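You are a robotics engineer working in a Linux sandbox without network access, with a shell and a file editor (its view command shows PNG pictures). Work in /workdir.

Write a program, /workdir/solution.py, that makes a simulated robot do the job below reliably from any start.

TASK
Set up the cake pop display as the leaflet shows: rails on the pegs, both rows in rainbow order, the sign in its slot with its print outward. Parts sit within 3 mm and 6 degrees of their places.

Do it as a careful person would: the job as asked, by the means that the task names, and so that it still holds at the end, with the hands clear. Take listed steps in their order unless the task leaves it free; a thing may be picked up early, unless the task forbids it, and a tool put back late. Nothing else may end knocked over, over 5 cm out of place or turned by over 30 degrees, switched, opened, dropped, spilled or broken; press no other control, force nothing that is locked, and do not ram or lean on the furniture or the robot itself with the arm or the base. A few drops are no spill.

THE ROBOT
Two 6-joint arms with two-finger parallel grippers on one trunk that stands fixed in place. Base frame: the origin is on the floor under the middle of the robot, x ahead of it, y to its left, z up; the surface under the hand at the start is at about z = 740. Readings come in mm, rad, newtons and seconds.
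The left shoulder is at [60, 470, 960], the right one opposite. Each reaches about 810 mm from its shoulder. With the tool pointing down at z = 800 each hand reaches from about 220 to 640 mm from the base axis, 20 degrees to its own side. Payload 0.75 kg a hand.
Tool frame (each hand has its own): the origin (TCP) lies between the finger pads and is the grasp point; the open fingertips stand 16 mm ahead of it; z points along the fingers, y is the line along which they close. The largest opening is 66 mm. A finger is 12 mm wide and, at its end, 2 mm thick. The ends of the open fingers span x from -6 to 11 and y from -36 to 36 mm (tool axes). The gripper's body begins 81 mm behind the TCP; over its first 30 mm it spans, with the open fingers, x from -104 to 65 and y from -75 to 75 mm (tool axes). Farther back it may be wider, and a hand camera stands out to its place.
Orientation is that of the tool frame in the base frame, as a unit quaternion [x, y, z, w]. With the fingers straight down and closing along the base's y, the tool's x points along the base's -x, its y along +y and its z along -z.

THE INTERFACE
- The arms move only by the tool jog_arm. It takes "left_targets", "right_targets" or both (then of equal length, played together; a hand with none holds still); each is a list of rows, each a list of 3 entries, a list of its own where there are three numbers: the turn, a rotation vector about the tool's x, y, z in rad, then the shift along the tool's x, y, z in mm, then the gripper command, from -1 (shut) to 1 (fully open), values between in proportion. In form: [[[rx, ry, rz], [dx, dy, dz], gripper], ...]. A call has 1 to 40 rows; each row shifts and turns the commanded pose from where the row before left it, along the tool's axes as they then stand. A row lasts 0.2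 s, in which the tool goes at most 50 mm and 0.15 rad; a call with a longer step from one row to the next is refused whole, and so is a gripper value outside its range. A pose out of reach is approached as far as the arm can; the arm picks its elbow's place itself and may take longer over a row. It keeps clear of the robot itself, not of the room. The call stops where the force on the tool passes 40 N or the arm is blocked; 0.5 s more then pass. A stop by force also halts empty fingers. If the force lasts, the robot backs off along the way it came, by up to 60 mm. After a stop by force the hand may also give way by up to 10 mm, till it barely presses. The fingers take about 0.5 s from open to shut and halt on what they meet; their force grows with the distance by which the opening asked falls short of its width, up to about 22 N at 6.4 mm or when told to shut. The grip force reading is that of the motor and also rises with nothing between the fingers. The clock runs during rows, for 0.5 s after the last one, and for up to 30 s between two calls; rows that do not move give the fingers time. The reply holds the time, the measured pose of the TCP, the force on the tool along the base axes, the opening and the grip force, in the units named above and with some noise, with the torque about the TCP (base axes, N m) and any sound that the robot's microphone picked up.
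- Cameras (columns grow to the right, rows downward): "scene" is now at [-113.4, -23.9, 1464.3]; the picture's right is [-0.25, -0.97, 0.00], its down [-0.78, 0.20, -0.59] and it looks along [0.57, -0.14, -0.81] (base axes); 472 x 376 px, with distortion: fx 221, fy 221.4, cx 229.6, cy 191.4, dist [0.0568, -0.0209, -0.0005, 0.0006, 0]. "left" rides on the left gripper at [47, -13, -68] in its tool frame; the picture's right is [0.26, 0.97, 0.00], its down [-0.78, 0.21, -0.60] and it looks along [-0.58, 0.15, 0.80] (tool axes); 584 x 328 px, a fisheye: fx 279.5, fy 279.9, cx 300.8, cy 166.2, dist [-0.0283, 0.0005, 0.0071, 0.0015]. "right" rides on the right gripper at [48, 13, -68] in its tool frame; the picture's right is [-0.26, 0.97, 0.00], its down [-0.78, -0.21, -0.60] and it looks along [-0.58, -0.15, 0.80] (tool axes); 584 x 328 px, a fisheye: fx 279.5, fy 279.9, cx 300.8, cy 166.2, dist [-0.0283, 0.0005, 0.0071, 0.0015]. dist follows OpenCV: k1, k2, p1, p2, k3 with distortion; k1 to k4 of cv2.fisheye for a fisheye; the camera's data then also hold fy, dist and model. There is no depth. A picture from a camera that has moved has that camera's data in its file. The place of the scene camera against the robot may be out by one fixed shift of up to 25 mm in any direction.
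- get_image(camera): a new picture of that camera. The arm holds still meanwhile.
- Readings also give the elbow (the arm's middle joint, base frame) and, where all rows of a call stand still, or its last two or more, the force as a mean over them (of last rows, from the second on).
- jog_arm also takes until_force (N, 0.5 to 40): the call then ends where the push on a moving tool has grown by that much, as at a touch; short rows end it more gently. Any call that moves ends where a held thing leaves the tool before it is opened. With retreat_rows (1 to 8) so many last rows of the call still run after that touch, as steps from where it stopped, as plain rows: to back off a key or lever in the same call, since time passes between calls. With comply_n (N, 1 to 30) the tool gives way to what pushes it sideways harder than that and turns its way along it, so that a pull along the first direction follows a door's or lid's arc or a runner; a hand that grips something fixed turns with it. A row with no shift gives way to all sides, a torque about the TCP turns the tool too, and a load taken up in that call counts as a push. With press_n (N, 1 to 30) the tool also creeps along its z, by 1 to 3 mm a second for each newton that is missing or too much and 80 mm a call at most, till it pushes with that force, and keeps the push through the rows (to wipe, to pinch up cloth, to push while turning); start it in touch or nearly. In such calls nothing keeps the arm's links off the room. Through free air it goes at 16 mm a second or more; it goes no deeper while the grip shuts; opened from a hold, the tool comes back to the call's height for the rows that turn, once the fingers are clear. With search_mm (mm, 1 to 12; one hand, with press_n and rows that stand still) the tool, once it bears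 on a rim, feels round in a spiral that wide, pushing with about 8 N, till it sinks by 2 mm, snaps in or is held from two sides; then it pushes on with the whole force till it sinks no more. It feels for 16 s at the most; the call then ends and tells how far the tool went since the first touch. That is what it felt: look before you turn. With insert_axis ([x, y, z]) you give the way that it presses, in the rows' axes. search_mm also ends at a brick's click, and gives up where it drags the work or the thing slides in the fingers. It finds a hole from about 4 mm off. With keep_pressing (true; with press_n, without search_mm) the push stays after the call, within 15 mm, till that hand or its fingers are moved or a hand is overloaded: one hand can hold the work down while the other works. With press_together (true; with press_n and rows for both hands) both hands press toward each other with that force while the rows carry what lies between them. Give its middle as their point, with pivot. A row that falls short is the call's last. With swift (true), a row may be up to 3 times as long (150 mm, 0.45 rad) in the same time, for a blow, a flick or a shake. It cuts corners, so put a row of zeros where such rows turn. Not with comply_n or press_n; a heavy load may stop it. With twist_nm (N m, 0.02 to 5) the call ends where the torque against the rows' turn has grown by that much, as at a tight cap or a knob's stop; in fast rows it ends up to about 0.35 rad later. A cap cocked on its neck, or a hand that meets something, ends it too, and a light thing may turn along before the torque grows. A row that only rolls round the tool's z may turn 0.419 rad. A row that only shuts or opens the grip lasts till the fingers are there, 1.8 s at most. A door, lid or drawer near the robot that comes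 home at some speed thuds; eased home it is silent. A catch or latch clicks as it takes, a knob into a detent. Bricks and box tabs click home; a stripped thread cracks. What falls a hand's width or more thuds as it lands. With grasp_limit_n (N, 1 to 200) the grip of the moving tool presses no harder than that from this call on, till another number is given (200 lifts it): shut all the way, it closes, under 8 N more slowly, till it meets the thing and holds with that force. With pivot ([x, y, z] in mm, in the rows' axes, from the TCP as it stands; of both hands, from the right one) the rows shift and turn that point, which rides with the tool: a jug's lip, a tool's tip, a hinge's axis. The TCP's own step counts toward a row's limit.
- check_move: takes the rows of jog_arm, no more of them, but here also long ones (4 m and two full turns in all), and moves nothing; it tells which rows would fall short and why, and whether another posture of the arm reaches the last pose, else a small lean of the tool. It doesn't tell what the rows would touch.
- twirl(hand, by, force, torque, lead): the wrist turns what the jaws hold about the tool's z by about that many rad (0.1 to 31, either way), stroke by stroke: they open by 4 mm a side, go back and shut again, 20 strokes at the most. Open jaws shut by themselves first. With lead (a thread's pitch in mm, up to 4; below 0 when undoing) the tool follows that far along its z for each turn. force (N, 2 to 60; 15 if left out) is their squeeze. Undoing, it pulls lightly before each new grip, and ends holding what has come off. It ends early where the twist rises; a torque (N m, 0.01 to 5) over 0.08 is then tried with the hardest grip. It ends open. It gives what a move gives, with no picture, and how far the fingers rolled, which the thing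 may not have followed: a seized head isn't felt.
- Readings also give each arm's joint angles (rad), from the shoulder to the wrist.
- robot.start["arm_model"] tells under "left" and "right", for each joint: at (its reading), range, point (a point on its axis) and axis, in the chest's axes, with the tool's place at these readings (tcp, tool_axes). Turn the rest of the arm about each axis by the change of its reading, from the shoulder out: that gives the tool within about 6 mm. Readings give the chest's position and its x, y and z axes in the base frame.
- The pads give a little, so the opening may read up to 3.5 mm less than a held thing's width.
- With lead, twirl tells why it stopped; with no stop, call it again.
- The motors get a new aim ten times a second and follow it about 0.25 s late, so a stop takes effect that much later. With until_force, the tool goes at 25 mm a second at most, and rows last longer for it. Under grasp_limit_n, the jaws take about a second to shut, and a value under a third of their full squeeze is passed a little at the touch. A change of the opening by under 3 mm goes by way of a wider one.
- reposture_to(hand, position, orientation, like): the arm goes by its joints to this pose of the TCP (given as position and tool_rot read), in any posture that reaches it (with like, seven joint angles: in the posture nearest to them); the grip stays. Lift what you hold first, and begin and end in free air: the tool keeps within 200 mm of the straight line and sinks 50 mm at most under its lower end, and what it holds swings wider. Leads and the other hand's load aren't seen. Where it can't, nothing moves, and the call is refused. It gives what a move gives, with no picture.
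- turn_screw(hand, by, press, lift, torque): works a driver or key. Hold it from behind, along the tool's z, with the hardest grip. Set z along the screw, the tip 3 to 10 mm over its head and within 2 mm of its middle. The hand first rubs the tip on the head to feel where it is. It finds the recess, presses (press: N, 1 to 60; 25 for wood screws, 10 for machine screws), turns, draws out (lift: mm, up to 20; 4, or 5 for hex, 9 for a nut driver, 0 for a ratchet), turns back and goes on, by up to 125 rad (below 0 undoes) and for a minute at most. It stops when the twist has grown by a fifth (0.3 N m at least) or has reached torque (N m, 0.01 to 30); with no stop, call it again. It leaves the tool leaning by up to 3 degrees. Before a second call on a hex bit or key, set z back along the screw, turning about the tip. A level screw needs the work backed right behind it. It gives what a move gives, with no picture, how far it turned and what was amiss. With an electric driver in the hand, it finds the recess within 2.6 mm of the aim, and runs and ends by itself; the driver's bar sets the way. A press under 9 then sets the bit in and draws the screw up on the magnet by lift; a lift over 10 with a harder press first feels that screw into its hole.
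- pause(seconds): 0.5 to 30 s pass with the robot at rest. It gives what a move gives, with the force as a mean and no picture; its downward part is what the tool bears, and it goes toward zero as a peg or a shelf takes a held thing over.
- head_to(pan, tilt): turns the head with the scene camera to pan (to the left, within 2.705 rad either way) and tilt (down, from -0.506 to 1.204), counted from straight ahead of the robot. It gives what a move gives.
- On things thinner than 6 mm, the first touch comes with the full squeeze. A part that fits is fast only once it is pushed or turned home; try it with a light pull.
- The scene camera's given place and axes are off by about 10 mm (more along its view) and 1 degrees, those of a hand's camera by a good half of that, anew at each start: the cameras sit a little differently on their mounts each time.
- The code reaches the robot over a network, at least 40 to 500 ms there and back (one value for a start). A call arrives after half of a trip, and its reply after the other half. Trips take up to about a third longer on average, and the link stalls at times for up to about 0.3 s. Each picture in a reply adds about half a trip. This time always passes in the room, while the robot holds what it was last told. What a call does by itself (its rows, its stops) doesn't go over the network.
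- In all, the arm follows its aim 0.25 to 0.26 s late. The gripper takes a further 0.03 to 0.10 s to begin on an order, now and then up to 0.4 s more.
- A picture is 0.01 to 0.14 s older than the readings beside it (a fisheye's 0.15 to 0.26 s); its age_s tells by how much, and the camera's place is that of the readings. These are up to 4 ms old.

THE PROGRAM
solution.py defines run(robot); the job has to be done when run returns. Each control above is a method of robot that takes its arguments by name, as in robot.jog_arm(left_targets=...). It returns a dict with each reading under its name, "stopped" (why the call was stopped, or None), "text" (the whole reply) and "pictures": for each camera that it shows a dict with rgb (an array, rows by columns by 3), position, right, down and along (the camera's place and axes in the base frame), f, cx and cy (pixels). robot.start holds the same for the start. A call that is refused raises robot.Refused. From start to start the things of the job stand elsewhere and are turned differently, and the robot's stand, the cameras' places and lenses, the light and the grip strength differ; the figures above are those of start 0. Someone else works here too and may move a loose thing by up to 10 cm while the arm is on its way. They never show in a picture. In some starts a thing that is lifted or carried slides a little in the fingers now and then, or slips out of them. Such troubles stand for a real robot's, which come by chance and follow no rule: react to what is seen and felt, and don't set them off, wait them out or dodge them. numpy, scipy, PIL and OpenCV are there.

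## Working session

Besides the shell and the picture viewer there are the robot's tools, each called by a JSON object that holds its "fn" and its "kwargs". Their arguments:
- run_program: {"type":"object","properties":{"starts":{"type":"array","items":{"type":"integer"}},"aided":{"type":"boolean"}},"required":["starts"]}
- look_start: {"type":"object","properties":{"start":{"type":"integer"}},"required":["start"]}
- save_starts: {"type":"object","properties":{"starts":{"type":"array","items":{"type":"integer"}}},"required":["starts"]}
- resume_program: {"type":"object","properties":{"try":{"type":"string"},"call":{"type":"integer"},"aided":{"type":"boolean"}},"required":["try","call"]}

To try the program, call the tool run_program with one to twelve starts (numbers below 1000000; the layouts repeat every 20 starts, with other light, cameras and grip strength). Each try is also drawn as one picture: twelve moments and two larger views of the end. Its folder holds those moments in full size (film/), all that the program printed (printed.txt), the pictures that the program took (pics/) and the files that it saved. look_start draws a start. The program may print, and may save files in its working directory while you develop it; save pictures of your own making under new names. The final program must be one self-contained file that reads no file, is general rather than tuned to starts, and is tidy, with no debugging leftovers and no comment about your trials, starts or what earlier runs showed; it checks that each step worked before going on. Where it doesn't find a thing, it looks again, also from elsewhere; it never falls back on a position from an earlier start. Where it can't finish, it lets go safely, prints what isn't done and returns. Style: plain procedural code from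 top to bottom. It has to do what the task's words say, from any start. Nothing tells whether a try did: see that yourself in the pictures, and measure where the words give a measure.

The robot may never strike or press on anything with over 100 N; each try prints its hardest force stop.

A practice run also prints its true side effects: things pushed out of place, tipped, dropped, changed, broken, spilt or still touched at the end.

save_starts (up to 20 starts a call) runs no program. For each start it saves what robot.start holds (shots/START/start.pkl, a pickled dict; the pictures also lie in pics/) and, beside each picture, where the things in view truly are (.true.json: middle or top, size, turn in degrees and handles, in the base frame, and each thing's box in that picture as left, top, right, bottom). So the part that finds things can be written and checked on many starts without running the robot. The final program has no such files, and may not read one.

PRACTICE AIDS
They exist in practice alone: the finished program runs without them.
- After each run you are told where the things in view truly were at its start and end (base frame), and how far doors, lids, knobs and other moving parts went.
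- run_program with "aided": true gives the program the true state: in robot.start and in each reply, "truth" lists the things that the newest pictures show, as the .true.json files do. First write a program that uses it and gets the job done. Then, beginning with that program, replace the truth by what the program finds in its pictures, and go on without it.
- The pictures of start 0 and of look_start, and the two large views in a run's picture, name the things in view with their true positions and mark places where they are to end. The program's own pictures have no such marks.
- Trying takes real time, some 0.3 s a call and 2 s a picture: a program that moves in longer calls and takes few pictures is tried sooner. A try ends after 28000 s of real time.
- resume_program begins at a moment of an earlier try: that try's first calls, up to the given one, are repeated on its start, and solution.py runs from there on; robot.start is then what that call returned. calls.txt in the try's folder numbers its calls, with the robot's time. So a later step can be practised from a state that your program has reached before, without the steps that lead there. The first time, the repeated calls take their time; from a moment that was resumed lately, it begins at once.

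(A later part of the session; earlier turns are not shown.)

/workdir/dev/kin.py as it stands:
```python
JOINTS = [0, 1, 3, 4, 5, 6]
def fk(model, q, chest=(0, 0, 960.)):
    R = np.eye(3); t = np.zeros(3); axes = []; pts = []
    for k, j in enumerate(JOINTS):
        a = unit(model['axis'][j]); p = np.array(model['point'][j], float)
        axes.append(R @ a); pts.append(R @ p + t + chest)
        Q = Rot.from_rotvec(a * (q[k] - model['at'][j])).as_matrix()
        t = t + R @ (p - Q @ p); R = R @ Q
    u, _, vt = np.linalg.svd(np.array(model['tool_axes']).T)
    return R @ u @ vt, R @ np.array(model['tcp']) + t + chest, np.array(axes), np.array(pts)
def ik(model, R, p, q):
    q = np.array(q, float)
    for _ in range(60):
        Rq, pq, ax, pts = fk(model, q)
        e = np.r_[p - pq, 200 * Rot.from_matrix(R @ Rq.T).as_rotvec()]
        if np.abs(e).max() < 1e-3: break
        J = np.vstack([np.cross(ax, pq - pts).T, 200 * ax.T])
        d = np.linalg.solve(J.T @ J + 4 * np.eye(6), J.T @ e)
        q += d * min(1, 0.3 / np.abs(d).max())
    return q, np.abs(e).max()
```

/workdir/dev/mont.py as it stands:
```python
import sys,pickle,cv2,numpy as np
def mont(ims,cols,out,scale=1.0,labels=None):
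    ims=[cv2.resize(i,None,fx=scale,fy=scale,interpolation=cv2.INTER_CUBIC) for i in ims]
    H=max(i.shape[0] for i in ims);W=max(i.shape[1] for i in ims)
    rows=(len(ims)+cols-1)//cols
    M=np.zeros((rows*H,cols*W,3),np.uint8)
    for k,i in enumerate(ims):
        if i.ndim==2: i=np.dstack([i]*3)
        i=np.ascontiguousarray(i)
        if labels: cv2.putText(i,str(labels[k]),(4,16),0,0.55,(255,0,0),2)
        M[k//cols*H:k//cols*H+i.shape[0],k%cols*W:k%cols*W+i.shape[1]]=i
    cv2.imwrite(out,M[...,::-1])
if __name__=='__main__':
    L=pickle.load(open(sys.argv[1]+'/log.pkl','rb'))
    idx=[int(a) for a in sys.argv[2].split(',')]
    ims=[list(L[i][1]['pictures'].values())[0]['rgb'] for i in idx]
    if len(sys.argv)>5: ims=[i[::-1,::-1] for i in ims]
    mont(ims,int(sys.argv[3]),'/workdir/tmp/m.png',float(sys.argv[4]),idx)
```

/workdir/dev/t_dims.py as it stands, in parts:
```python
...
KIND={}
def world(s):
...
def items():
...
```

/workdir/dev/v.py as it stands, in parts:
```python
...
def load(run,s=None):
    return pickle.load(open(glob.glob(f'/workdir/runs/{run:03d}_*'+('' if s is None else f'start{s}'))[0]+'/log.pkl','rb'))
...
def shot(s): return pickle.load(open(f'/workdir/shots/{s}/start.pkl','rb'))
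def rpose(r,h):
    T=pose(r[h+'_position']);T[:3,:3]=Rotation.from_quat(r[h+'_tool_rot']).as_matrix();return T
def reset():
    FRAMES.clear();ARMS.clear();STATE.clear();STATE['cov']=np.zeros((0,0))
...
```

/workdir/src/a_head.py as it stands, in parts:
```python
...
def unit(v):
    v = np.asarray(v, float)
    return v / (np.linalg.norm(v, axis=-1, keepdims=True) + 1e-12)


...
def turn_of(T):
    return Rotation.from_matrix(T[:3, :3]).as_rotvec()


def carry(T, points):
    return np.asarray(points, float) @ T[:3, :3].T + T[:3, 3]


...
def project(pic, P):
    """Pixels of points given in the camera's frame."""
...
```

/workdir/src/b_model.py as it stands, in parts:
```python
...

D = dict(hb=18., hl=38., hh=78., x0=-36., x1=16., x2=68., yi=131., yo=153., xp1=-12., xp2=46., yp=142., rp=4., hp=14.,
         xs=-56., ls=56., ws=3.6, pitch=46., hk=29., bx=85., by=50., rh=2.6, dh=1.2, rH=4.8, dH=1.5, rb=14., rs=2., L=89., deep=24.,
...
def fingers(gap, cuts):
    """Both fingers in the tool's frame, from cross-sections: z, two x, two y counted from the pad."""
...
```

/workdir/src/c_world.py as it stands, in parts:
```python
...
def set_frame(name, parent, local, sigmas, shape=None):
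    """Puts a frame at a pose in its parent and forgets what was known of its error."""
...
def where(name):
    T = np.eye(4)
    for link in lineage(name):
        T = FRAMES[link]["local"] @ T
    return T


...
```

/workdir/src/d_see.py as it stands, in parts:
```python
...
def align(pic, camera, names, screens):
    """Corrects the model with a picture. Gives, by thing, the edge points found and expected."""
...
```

View /workdir/tmp/m.png

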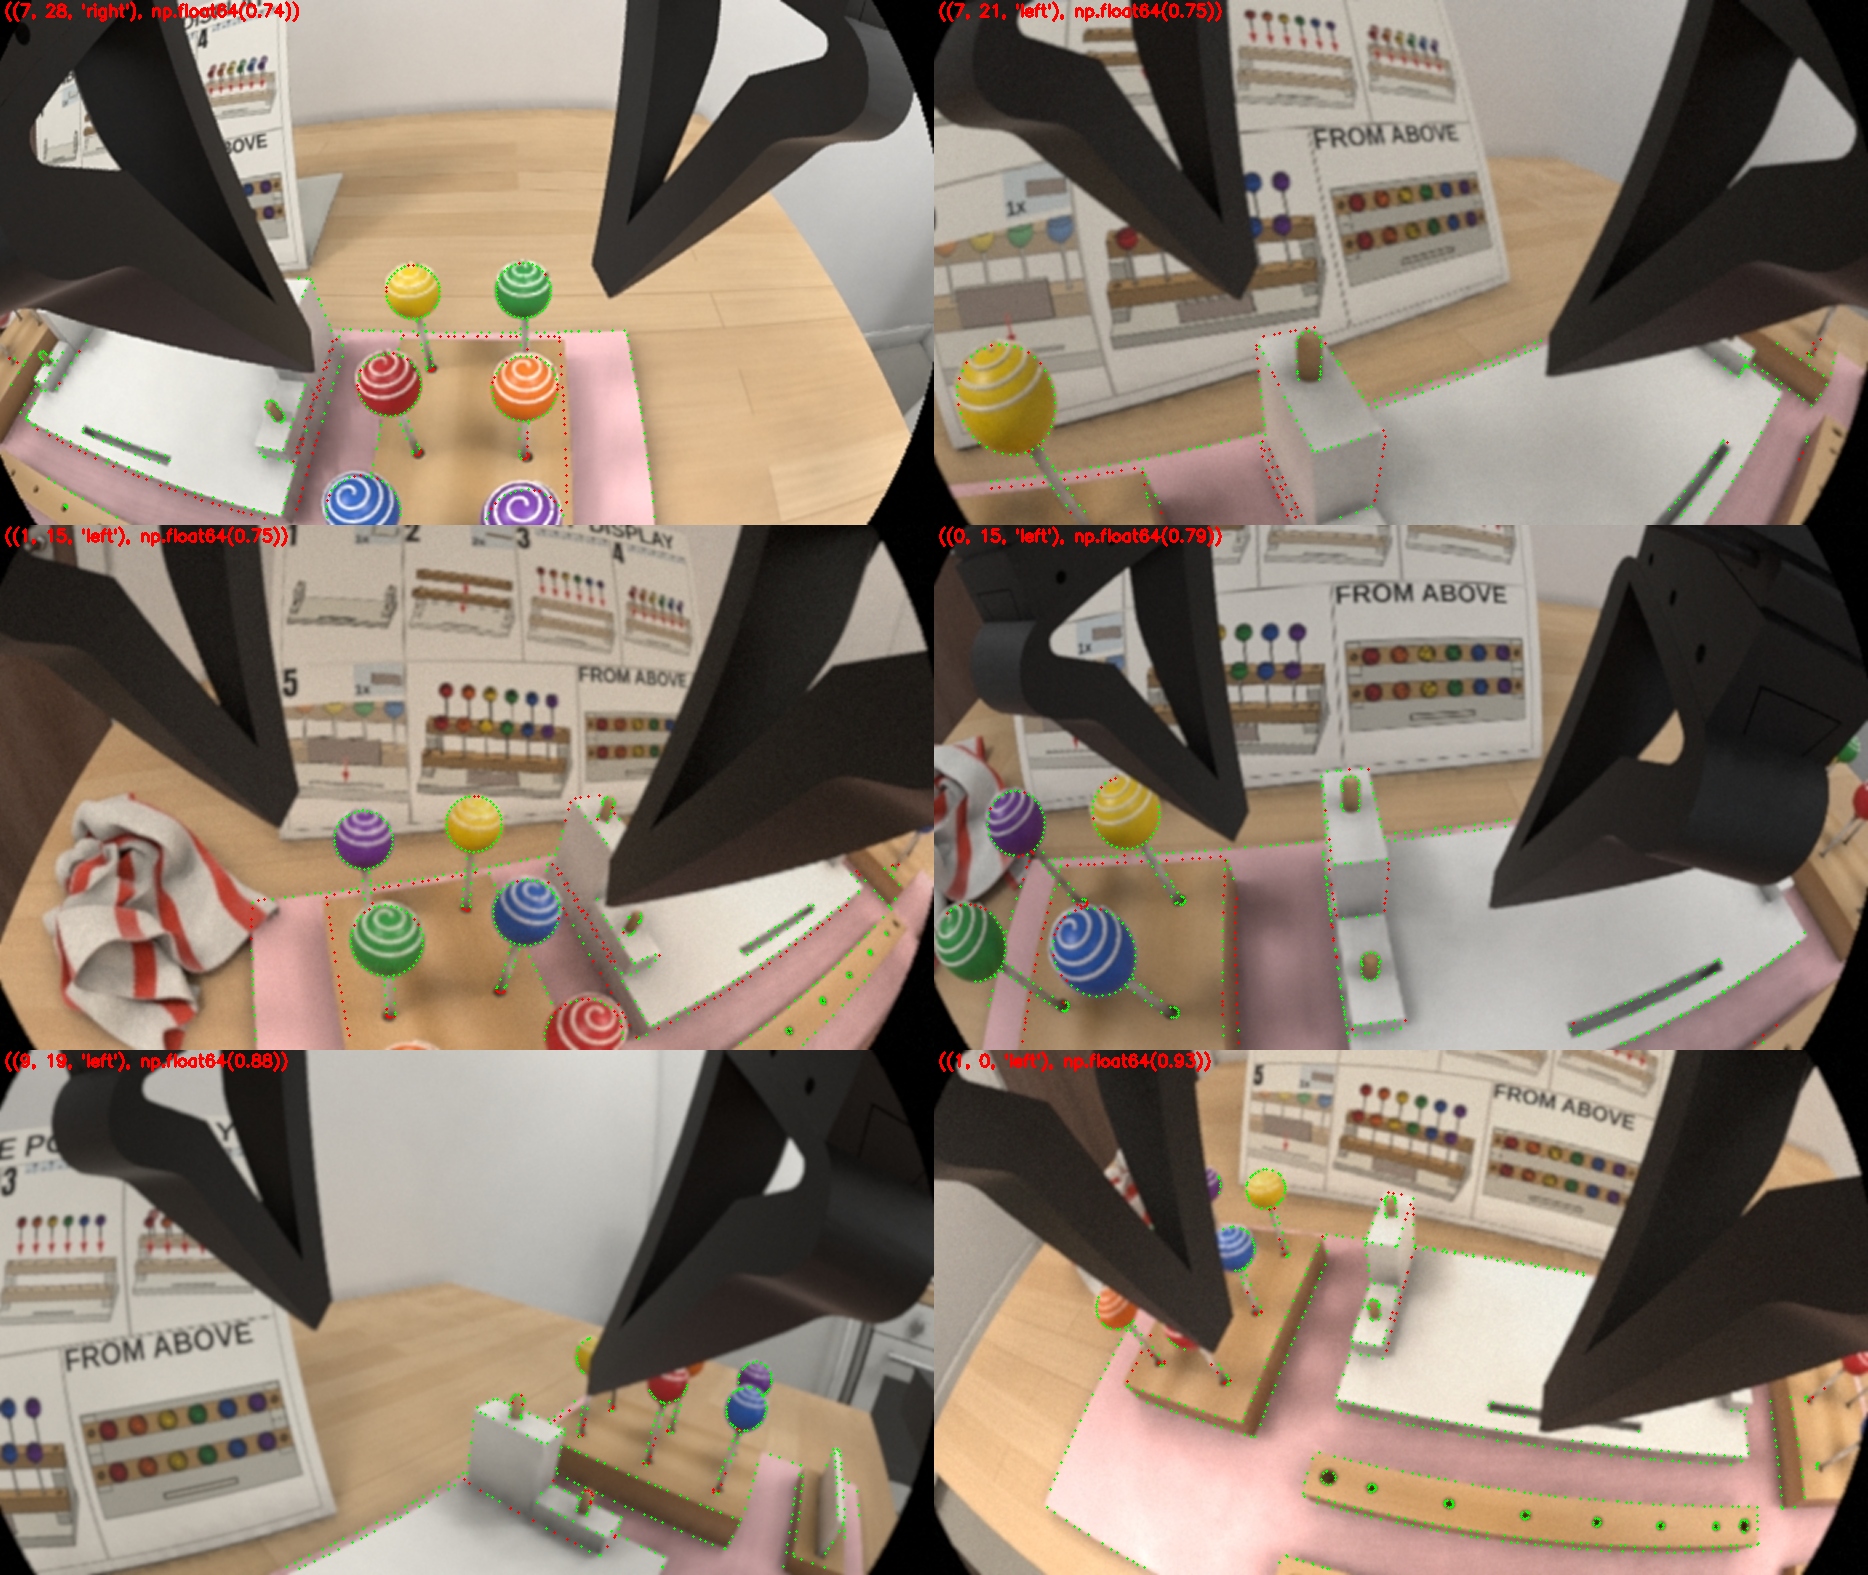

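```bash
cd /workdir/src && python3 - <<'E'
s=open('b_model.py').read()
i=s.index('D = dict');j=s.index('HANDS =')
s=s[:i]+"D = {'hb': 17.5, 'hl': 33.2, 'hh': 75.3, 'x0': -34.83, 'x1': 16.59, 'x2': 69.9, 'yi': 131.07, 'yo': 152.9, 'xp1': -11.59, 'xp2': 46.4, 'yp': 142.01, 'rp': 3.71, 'hp': 15.5, 'xs': -56.37, 'ls': 55.69, 'ws': 3.3, 'pitch': 46.02, 'hk': 25., 'bx': 85., 'by': 54.5, 'rh': 2.4, 'dh': 0.96, 'rH': 4.27, 'dH': 1.16, 'rb': 14.16, 'rs': 2.07, 'L': 89.5, 'deep': 24.0, 'rw': 13.9, 'rt': 25., 'rl': 154.8}\n"+s[j:]
open('b_model.py','w').write(s)
E
cd ../dev; python3 t_dims.py | tail -2
cat > t_err.py <<'E'
from v import *
exec(open('kin.py').read()); Rot=Rotation
R=pickle.load(open('../tmp/poses.pkl','rb'))
M=shot(0)['arm_model']
np.set_printoptions(precision=1)
for s,i,h,Tr,T,q,Q in R:
    q=np.array(q)[JOINTS]
    q0=ik(M[h],Tr[:3,:3],Tr[:3,3],q)[0]; q1,e=ik(M[h],T[:3,:3],T[:3,3],q)
    if (i and s in(1,7)) or (not i and s<8): print(s,i,h[0],'dp',T[:3,3]-Tr[:3,3],'rot(tool)',np.degrees(turn_of(inv(Tr)@T)),'dq',((q1-q0)*1000).round().astype(int),q)
E
python3 t_err.py
```

```text
0.89 [0.76 0.77 0.77 0.78 0.79 0.8  0.8  0.81] 0.2800603872058035 {'hb': 17.81, 'hl': 33.53, 'hh': 75.75, 'x0': -34.85, 'x1': 16.51, 'x2': 69.46, 'yi': 130.96, 'yo': 152.59, 'xp1': -11.75, 'xp2': 46.16, 'yp': 141.84, 'rp': 3.7, 'hp': 15.15, 'xs': -56.39, 'ls': 55.47, 'ws': 3.29, 'pitch': 45.94, 'hk': 27.26, 'bx': 85.64, 'by': 53.58, 'rh': 2.4, 'dh': 0.63, 'rH': 4.26, 'dH': 0.9, 'rb': 14.17, 'rs': 2.14, 'L': 89.6, 'deep': 24.0, 'rw': 13.89, 'rt': 24.99, 'rl': 154.69}
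0.89 [0.75 0.75 0.77 0.79 0.79 0.79 0.79 0.8 ] 0.208557416652811 {'hb': 17.78, 'hl': 33.51, 'hh': 75.74, 'x0': -34.87, 'x1': 16.5, 'x2': 69.42, 'yi': 130.96, 'yo': 152.59, 'xp1': -11.77, 'xp2': 46.15, 'yp': 141.83, 'rp': 3.71, 'hp': 15.09, 'xs': -56.39, 'ls': 55.44, 'ws': 3.29, 'pitch': 45.94, 'hk': 27.45, 'bx': 85.81, 'by': 53.6, 'rh': 2.4, 'dh': 0.64, 'rH': 4.26, 'dH': 0.89, 'rb': 14.17, 'rs': 2.13, 'L': 89.55, 'deep': 24.0, 'rw': 13.89, 'rt': 24.97, 'rl': 154.69}
1 15 l dp [ 0.3  2.5 -2.5] rot(tool) [-0.7  1.6  1.2] dq [  0  14 -16 -17  31 -10] [0.5 0.1 1.9 0.  0.8 0. ]
1 17 l dp [ 2.7  5.1 -2.5] rot(tool) [-1.   1.7  0.9] dq [ -4  14 -23 -13  39 -16] [ 1.   0.6  1.  -0.   1.2  0.1]
1 19 l dp [ 1.   3.8 -2.5] rot(tool) [-0.5  1.9  1. ] dq [ -1  13 -27 -19  46  -5] [ 0.9  0.7  1.   0.1  0.8 -0.1]
1 21 l dp [ 1.7  1.9 -3.9] rot(tool) [-0.3  1.3  1.5] dq [ -3  15 -19  -9  26 -22] [ 0.7  0.5  1.5  0.   0.6 -0. ]
1 23 l dp [ 2.6  3.7 -1. ] rot(tool) [-1.4  1.2  1.1] dq [ -5  13 -25   0  42 -26] [ 0.9  0.6  1.5 -0.3  0.7  0.7]
1 25 l dp [ 3.5  5.  -2.6] rot(tool) [-1.5  0.7  1.2] dq [ -6  11 -12 -13  24 -21] [ 0.9  0.4  1.4 -0.2  1.1  0.7]
1 28 r dp [-2.4 -1.6  0.7] rot(tool) [-2.7  0.1  0.7] dq [-28 -11  12  69  -3 -57] [ 0.4  0.1  1.9 -0.   0.9  0.1]
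1 30 r dp [-0.7 -4.   1.4] rot(tool) [-2.9  0.6  0.2] dq [-27 -13  14  67  -1 -51] [ 0.9  0.4  1.3 -0.1  1.1  0.2]
1 32 r dp [ 1.3 -6.9  2.4] rot(tool) [-1.6 -0.   1.2] dq [-23 -13  16  64   3 -48] [ 0.7  0.6  1.3  0.1  0.7 -0.1]
1 34 r dp [ 0.3 -4.2  0.1] rot(tool) [-3.2 -0.3  0.2] dq [-30 -11  21  77 -16 -70] [ 0.6  0.6  1.4 -0.   1.   0.1]
1 36 r dp [-1.6 -2.4  2.8] rot(tool) [-3.8 -0.1 -1. ] dq [-26 -14  17  66  -3 -52] [ 0.8  0.6  1.1 -0.   1.4  0. ]
1 38 r dp [-1.  -2.2  3.3] rot(tool) [-3.7  0.4 -0.5] dq [-25 -11  11  67   4 -50] [0.9 0.8 1.  0.  1.3 0.1]
1 40 r dp [-0.9 -2.6  4. ] rot(tool) [-2.1  3.3 -0.3] dq [-28 -14  12  71   4 -56] [ 1.   0.7  1.2 -0.   1.2  1. ]
7 15 l dp [-0.4  4.5 -3.6] rot(tool) [-0.5  2.3  3.2] dq [ -5  16 -17  -9  41 -55] [0.5 0.1 1.9 0.  0.8 0. ]
7 17 l dp [ 3.1  7.2 -3. ] rot(tool) [-0.7  1.8  2.8] dq [ -9  10 -13  -8  36 -56] [ 1.   0.5  1.  -0.   1.2  0.1]
7 19 l dp [ 0.7  6.3 -4.7] rot(tool) [0.1 2.7 3. ] dq [ -7  15 -30  -5  62 -54] [ 0.9  0.7  1.1  0.1  0.8 -0.1]
7 21 l dp [ 1.8  3.1 -5.2] rot(tool) [0.1 1.6 3.6] dq [ -8  17 -20   7  30 -76] [ 0.7  0.5  1.5  0.   0.6 -0. ]
7 23 l dp [ 3.2  5.  -1.1] rot(tool) [-1.1  1.4  3.4] dq [ -9  10 -21   7  38 -75] [ 0.9  0.6  1.5 -0.3  0.8  0.7]
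7 25 l dp [ 3.9  7.  -2.9] rot(tool) [-1.7  0.7  3. ] dq [ -8   9  -6 -16  24 -52] [ 0.9  0.4  1.4 -0.2  1.1  0.7]
7 28 r dp [-3.   0.4  0.7] rot(tool) [-1.4 -0.6 -0.6] dq [ -8 -15  18  31 -15 -38] [ 0.4  0.1  1.9 -0.   0.9  0.1]
7 30 r dp [-2.3  0.1 -1.4] rot(tool) [-1.4 -0.  -1. ] dq [ -6  -8  18  27 -15 -35] [ 0.9  0.4  1.3 -0.1  1.1  0.2]
7 32 r dp [-1.4 -3.6  1.5] rot(tool) [-0.1 -0.4 -0.4] dq [ -4 -17  26   9 -16 -18] [ 0.7  0.6  1.3  0.1  0.7 -0.1]
7 34 r dp [-0.5 -1.2 -0.8] rot(tool) [-1.5 -0.9 -0.9] dq [-12 -13  28  35 -32 -47] [ 0.6  0.6  1.3 -0.   1.   0.1]
7 36 r dp [-1.7  1.  -0.7] rot(tool) [-1.9 -0.5 -1.5] dq [ -9  -9  19  34 -18 -40] [ 0.8  0.6  1.1  0.   1.4 -0. ]
7 38 r dp [-1.7 -0.1 -1. ] rot(tool) [-1.7 -0.  -1.1] dq [ -9  -6  15  31 -11 -36] [0.9 0.8 1.  0.  1.3 0.1]
7 40 r dp [-1.6  0.3 -1.3] rot(tool) [-1.3  1.6 -1. ] dq [-11  -3  10  38 -10 -42] [ 1.   0.7  1.2 -0.   1.2  1. ]
0 0 l dp [-0.5 -4.7  1.5] rot(tool) [ 1.2 -0.7  3.2] dq [  6  -5   3   2 -21 -51] [0.9 0.4 1.2 0.  1.6 0.9]
0 0 r dp [-0.3  2.7  2.3] rot(tool) [-1.6  0.4  0.3] dq [-8 -1 -6 29  2 -3] [0.4 0.1 1.5 0.  1.5 0.4]
1 0 l dp [3.3 4.3 0.2] rot(tool) [-2.1  0.7  0.7] dq [ -6  24 -40 -12  52 -17] [1.  0.5 1.1 0.  1.5 1. ]
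1 0 r dp [-3.  -0.3  2.6] rot(tool) [-2.8  2.5 -1.2] dq [-26  -8   4  65   6 -50] [0.7 0.2 1.4 0.  1.5 0.7]
2 0 l dp [ 1.5  2.9 -0.5] rot(tool) [-1.2  0.5 -0.4] dq [ -4  11 -16  -6  27   4] [0.9 0.4 1.3 0.  1.4 0.9]
2 0 r dp [1.6 3.8 0.7] rot(tool) [ 1.7 -2.9  0.8] dq [ 36  -1   0 -56 -18  42] [0.7 0.  1.4 0.  1.7 0.7]
3 0 l dp [ 2.5  2.  -0.6] rot(tool) [-2.4 -0.7  0.6] dq [  7  22 -33 -34  38  -5] [0.9 0.5 1.1 0.  1.6 0.9]
3 0 r dp [-0.2 -0.2  2.8] rot(tool) [-2.8  1.6  1.8] dq [-27   2 -11  56  16  -1] [0.4 0.2 1.5 0.  1.5 0.4]
4 0 l dp [2.1 4.6 0.5] rot(tool) [-0.3  1.6  0.3] dq [-17   2  -5  21  20 -18] [1.1 0.5 0.9 0.  1.7 1.1]
4 0 r dp [ 0.7 10.3  1.7] rot(tool) [ 0.8 -4.7 -2.3] dq [ 52   1  -5 -73 -37   5] [0.9 0.1 1.4 0.  1.7 0.9]
5 0 l dp [-3.9 -0.9  1.3] rot(tool) [ 1.8  2.2 -2.3] dq [-13 -12  14  50 -12  32] [1.1 0.3 1.1 0.  1.7 1.1]
5 0 r dp [1.3 7.1 0.4] rot(tool) [ 1.1 -3.4  0.2] dq [ 37   8 -11 -59 -17  32] [0.9 0.2 1.3 0.  1.7 0.9]
6 0 l dp [-3.6 -3.3  0.8] rot(tool) [ 2.3  1.4 -2.8] dq [ -7 -15  24  43 -29  40] [1.  0.6 1.  0.  1.6 1. ]
6 0 r dp [ 0.8  1.5 -0.1] rot(tool) [ 1.7 -1.7 -0.5] dq [ 24  -2   3 -41 -11  18] [0.5 0.1 1.6 0.  1.5 0.5]
7 0 l dp [3.9 6.9 0.5] rot(tool) [-2.3  0.6  2.6] dq [ -8  18 -28 -18  48 -55] [0.9 0.3 1.2 0.  1.6 0.9]
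7 0 r dp [-3.1  4.6  0.5] rot(tool) [-1.8  1.1 -1.8] dq [ -5  -1   0  36  -2 -35] [0.7 0.  1.6 0.  1.6 0.7]
```

```bash
cd /workdir/dev; python3 - <<'E'
from t_dims import *
I=items();ims=[]
def view(s,i,c,half,u=None,v=None):
    _,_,h,p,r,M=[x for x in I if x[:2]==(s,i)][0]
    reset();world(s);set_frame(h,None,rpose(r,h),[.04,.04,.04,7,7,7]);set_frame('cam',h,M,np.zeros(6));set_frame('f',h,np.eye(4),np.zeros(6),fingers(66,FINGER_HULL))
    align(p,'cam',list(KIND),['f']);V=where('cam');c=carry(where(c[0]),c[1])
    if u is None: u=unit(np.cross(c-V[:3,3],[0,0,1]));v=np.array([0,0,-1])
    a=np.arange(-half,half,half/200);A,B=np.meshgrid(a,a)
    im=cv2.remap(p['rgb'],*project(p,carry(inv(V),c+A[...,None]*u+B[...,None]*v)).astype(np.float32).transpose(2,0,1),cv2.INTER_CUBIC)
    for k in range(-half,half): im[0:(16 if k%5==0 else 8),int((k+half)*200/half)]=(255,0,0); im[int((k+half)*200/half),0:(16 if k%5==0 else 8)]=(255,0,0)
    ims.append(im)
view(1,21,('stand',(46,142,84)),12)
view(7,34,('stand',(46,-142,84)),12)
Y=np.array([0,-1,0]);X=np.array([-1,0,0])
view(7,40,('r1',(0,-23,25)),10,Y,X)
view(0,19,('r1',(0,142,25)),10,Y,X)
view(0,19,('r1',(0,115,25)),10,Y,X)
view(7,38,('stand',(-56.5,-52,18)),10,Y,X)
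view(1,38,('stand',(-56.5,-52,18)),10,Y,X)
view(0,48,('rest',(0,50,16)),14,Y,X)
mont(ims,4,'../tmp/m.png')
E
```

```text
(no output)
```

View /workdir/tmp/m.png

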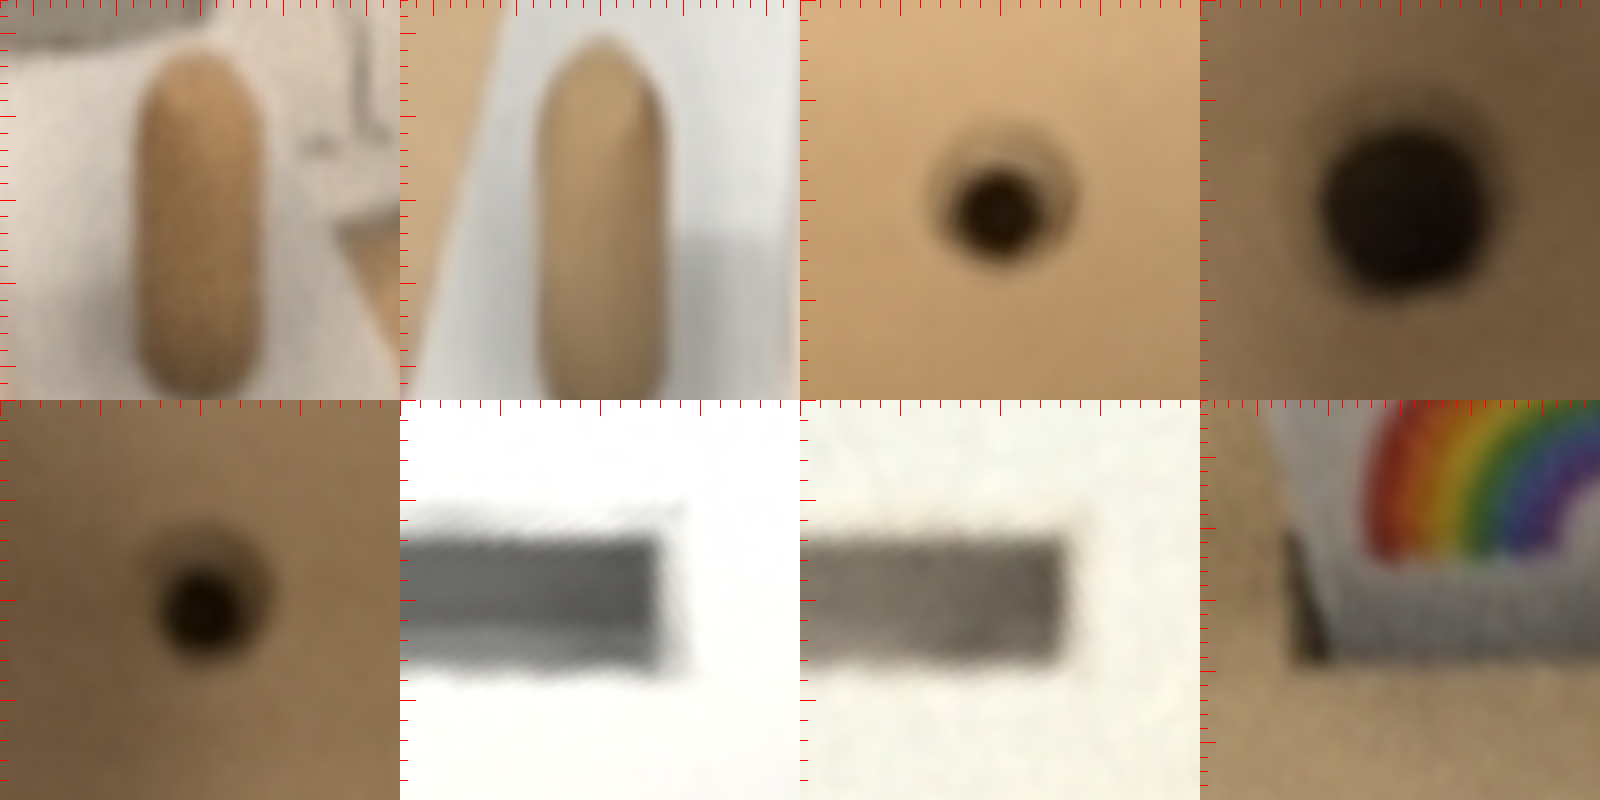

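```bash
cd /workdir; ls; ls src dev runs; cat src/a_head.py src/b_model.py src/c_world.py
```

```text
dev
pics
runs
shots
solution.py
src
start0
tmp
dev:
all.py
geo.py
kin.py
mont.py
t_dims.py
t_err.py
t_fing.py
t_tips.py
v.py
x1.py
x2.py
x3.py
xlib.py

runs:
002_start1
003_start0
004_start1
005_start1
005_start5
005_start7
005_start9

src:
a_head.py
b_model.py
c_world.py
d_see.py
"""Sets up the cake pop display: rails, back row, front row, sign.

The program keeps a 3-D model of the parts, of the cameras' mounts and of the
arms' errors. Every picture corrects that model along the edges it predicts.
Lengths are in mm; poses are 4 x 4 matrices.
"""
import itertools

import cv2
import numpy as np
from scipy.spatial.transform import Rotation


def unit(v):
    v = np.asarray(v, float)
    return v / (np.linalg.norm(v, axis=-1, keepdims=True) + 1e-12)


def pose(shift=(0, 0, 0), turn=(0, 0, 0)):
    T = np.eye(4)
    T[:3, :3] = cv2.Rodrigues(np.array(turn, float))[0]
    T[:3, 3] = shift
    return T


def inv(T):
    return np.linalg.inv(T)


def turn_of(T):
    return Rotation.from_matrix(T[:3, :3]).as_rotvec()


def carry(T, points):
    return np.asarray(points, float) @ T[:3, :3].T + T[:3, 3]


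def shifted(T, by):
    return pose(by) @ T


def from_axes(axes, position):
    u, _, vt = np.linalg.svd(np.column_stack(axes))
    T = pose(position)
    T[:3, :3] = u @ vt
    return T


def camera_pose(pic):
    return from_axes([pic["right"], pic["down"], pic["along"]], pic["position"])


def project(pic, P):
    """Pixels of points given in the camera's frame."""
    k = pic["dist"]
    if pic["model"] == "fisheye":
        r = np.hypot(P[..., 0], P[..., 1]) + 1e-9
        a = np.arctan2(r, P[..., 2])
        s = np.minimum(a * a, 2.0)
        gain = a * (1 + s * (k[0] + s * (k[1] + s * (k[2] + s * k[3])))) / r
        x, y = P[..., 0] * gain, P[..., 1] * gain
    else:
        depth = np.maximum(P[..., 2], 1.0)
        a, b = P[..., 0] / depth, P[..., 1] / depth
        s = np.minimum(a * a + b * b, 3.0)
        gain = 1 + s * (k[0] + s * (k[1] + s * k[4]))
        x = a * gain + 2 * k[2] * a * b + k[3] * (s + 2 * a * a)
        y = b * gain + k[2] * (s + 2 * b * b) + 2 * k[3] * a * b
    return np.stack([pic["f"] * x + pic["cx"], pic["fy"] * y + pic["cy"]], -1)


# ---------------------------------------------------------------- the parts

D = {'hb': 17.5, 'hl': 33.2, 'hh': 75.3, 'x0': -34.83, 'x1': 16.59, 'x2': 69.9, 'yi': 131.07, 'yo': 152.9, 'xp1': -11.59, 'xp2': 46.4, 'yp': 142.01, 'rp': 3.71, 'hp': 15.5, 'xs': -56.37, 'ls': 55.69, 'ws': 3.3, 'pitch': 46.02, 'hk': 25., 'bx': 85., 'by': 54.5, 'rh': 2.4, 'dh': 0.96, 'rH': 4.27, 'dH': 1.16, 'rb': 14.16, 'rs': 2.07, 'L': 89.5, 'deep': 24.0, 'rw': 13.9, 'rt': 25., 'rl': 154.8}
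HANDS = ("left", "right")
RAINBOW = {"red": (165, 45, 45), "orange": (200, 100, 40), "yellow": (205, 170, 35),
           "green": (55, 120, 55), "blue": (50, 85, 165), "purple": (105, 55, 130)}
TABLE, PINK, DARK, BLACK = (205, 170, 125), (205, 160, 165), (40, 25, 10), (42, 40, 38)
WOOD = ((200, 163, 118), (135, 98, 70))
WHITE = ((228, 226, 222), (175, 170, 165))
CORNERS = np.array(list(itertools.product((0, 1), repeat=3)))
EDGES = [(i, i + b) for b in (1, 2, 4) for i in range(8) if not i & b]
FACES = np.array([[i for i in range(8) if bool(i & b) == side] for b in (4, 2, 1) for side in (False, True)])


def box(xs, ys, zs, colours):
    """Eight corners, with the colours of the top and of the sides."""
    spans = np.array([sorted(xs), sorted(ys), sorted(zs)], float)
    return spans[np.arange(3), CORNERS], colours


def shapes():
    globals().update(D)
    out = {}
    out["board"] = {"boxes": [box((-160, 160), (-370, 370), (-8, 0), (PINK, (160, 115, 120)))]}
    out["stand"] = {
        "boxes": [box((-72, 72), (-155, 155), (0, hb), WHITE),
                  box((xs - ws, xs + ws), (-ls, ls), (hb - 3, hb + 0.02), ((95, 93, 90),) * 2)]
        + [box(x, (s * yi, s * yo), (hb, h), WHITE) for s in (1, -1) for x, h in (((x0, x1), hl), ((x1, x2), hh))],
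        "rods": [((x, s * yp, h), (x, s * yp, h + hp - rp * 0.8), rp, (180, 140, 100)) for s in (1, -1) for x, h in ((xp1, hl), (xp2, hh))]}
    out["rail"] = {"boxes": [box((-rw, rw), (-rl, rl), (0, rt), WOOD)],
                   "spots": [((0, (2.5 - i) * pitch, rt - dh), rh) for i in range(6)] + [((0, s * yp, rt - dH), rH) for s in (1, -1)]}
    out["block"] = {"boxes": [box((-bx, bx), (-by, by), (0, hk), WOOD)],
                    "spots": [((x, y, hk - dh), rh) for x in (-60, 0, 60) for y in (-30, 30)]}
    out["rest"] = {"boxes": [box((-22, 22), (-66, 66), (0, 16), WOOD)]}
    out["sign"] = {"boxes": [box((-3, 3), (-55, 55), (0, 42), WHITE)]}
    for name, colour in RAINBOW.items():
        out[name] = {"rods": [((0, 0, L), (0, 0, L), rb, colour), ((0, 0, rs), (0, 0, L - rb), rs, (170, 160, 152))]}
    return out


FINGER_END = [(16, -1.9, 8.1, 0, 1.3), (-22, -14.8, 15.9, 3.35, 17.4)]
FINGER_HULL = [(17, -2.7, 9, -0.8, 3.5), (-30, -19, 19, 3, 23), (-48, -28, 33, 3, 30), (-64, -28, 32, 4, 30)]


def fingers(gap, cuts):
    """Both fingers in the tool's frame, from cross-sections: z, two x, two y counted from the pad."""
    boxes = []
    for side in (1, -1):
        for front, back in zip(cuts, cuts[1:]):
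            corners = [(cut[1 + i], side * (gap / 2 + cut[3 + j]), cut[0])
                       for i in (0, 1) for j in (0, 1) for cut in (back, front)]
            boxes.append((np.array(corners, float), (BLACK, BLACK)))
    return {"boxes": boxes}


# ---------------------------------------------------------------- the model
# A tree of frames. Each has six error terms (turn, shift) in one covariance.

JOINTS = [0, 1, 3, 4, 5, 6]
FRAMES = {}
ARMS = {}
STATE = {"cov": np.zeros((0, 0))}


def new_terms(sigmas):
    n = len(STATE["cov"])
    terms = slice(n, n + len(sigmas))
    STATE["cov"] = np.pad(STATE["cov"], (0, len(sigmas)))
    STATE["cov"][terms, terms] = np.diag(np.square(sigmas))
    return terms


def set_frame(name, parent, local, sigmas, shape=None):
    """Puts a frame at a pose in its parent and forgets what was known of its error."""
    if name not in FRAMES:
        FRAMES[name] = {"terms": new_terms(np.zeros(6)), "shape": shape or {}}
    frame = FRAMES[name]
    frame.update(parent=parent, local=local)
    STATE["cov"][frame["terms"], :] = 0
    STATE["cov"][:, frame["terms"]] = 0
    loosen(name, sigmas)


def loosen(name, sigmas):
    terms = FRAMES[name]["terms"]
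    STATE["cov"][terms, terms] += np.diag(np.square(sigmas))


def lineage(name):
    while name:
        yield name
        name = FRAMES[name]["parent"]


def where(name):
    T = np.eye(4)
    for link in lineage(name):
        T = FRAMES[link]["local"] @ T
    return T


def correct(change):
    for frame in FRAMES.values():
        d = change[frame["terms"]]
        frame["local"] = frame["local"] @ pose(d[3:], d[:3])
    for hand, arm in ARMS.items():
        arm["errors"] = arm["errors"] + change[arm["terms"]]
        FRAMES[hand]["local"] = true_pose(hand, arm["q"])
```

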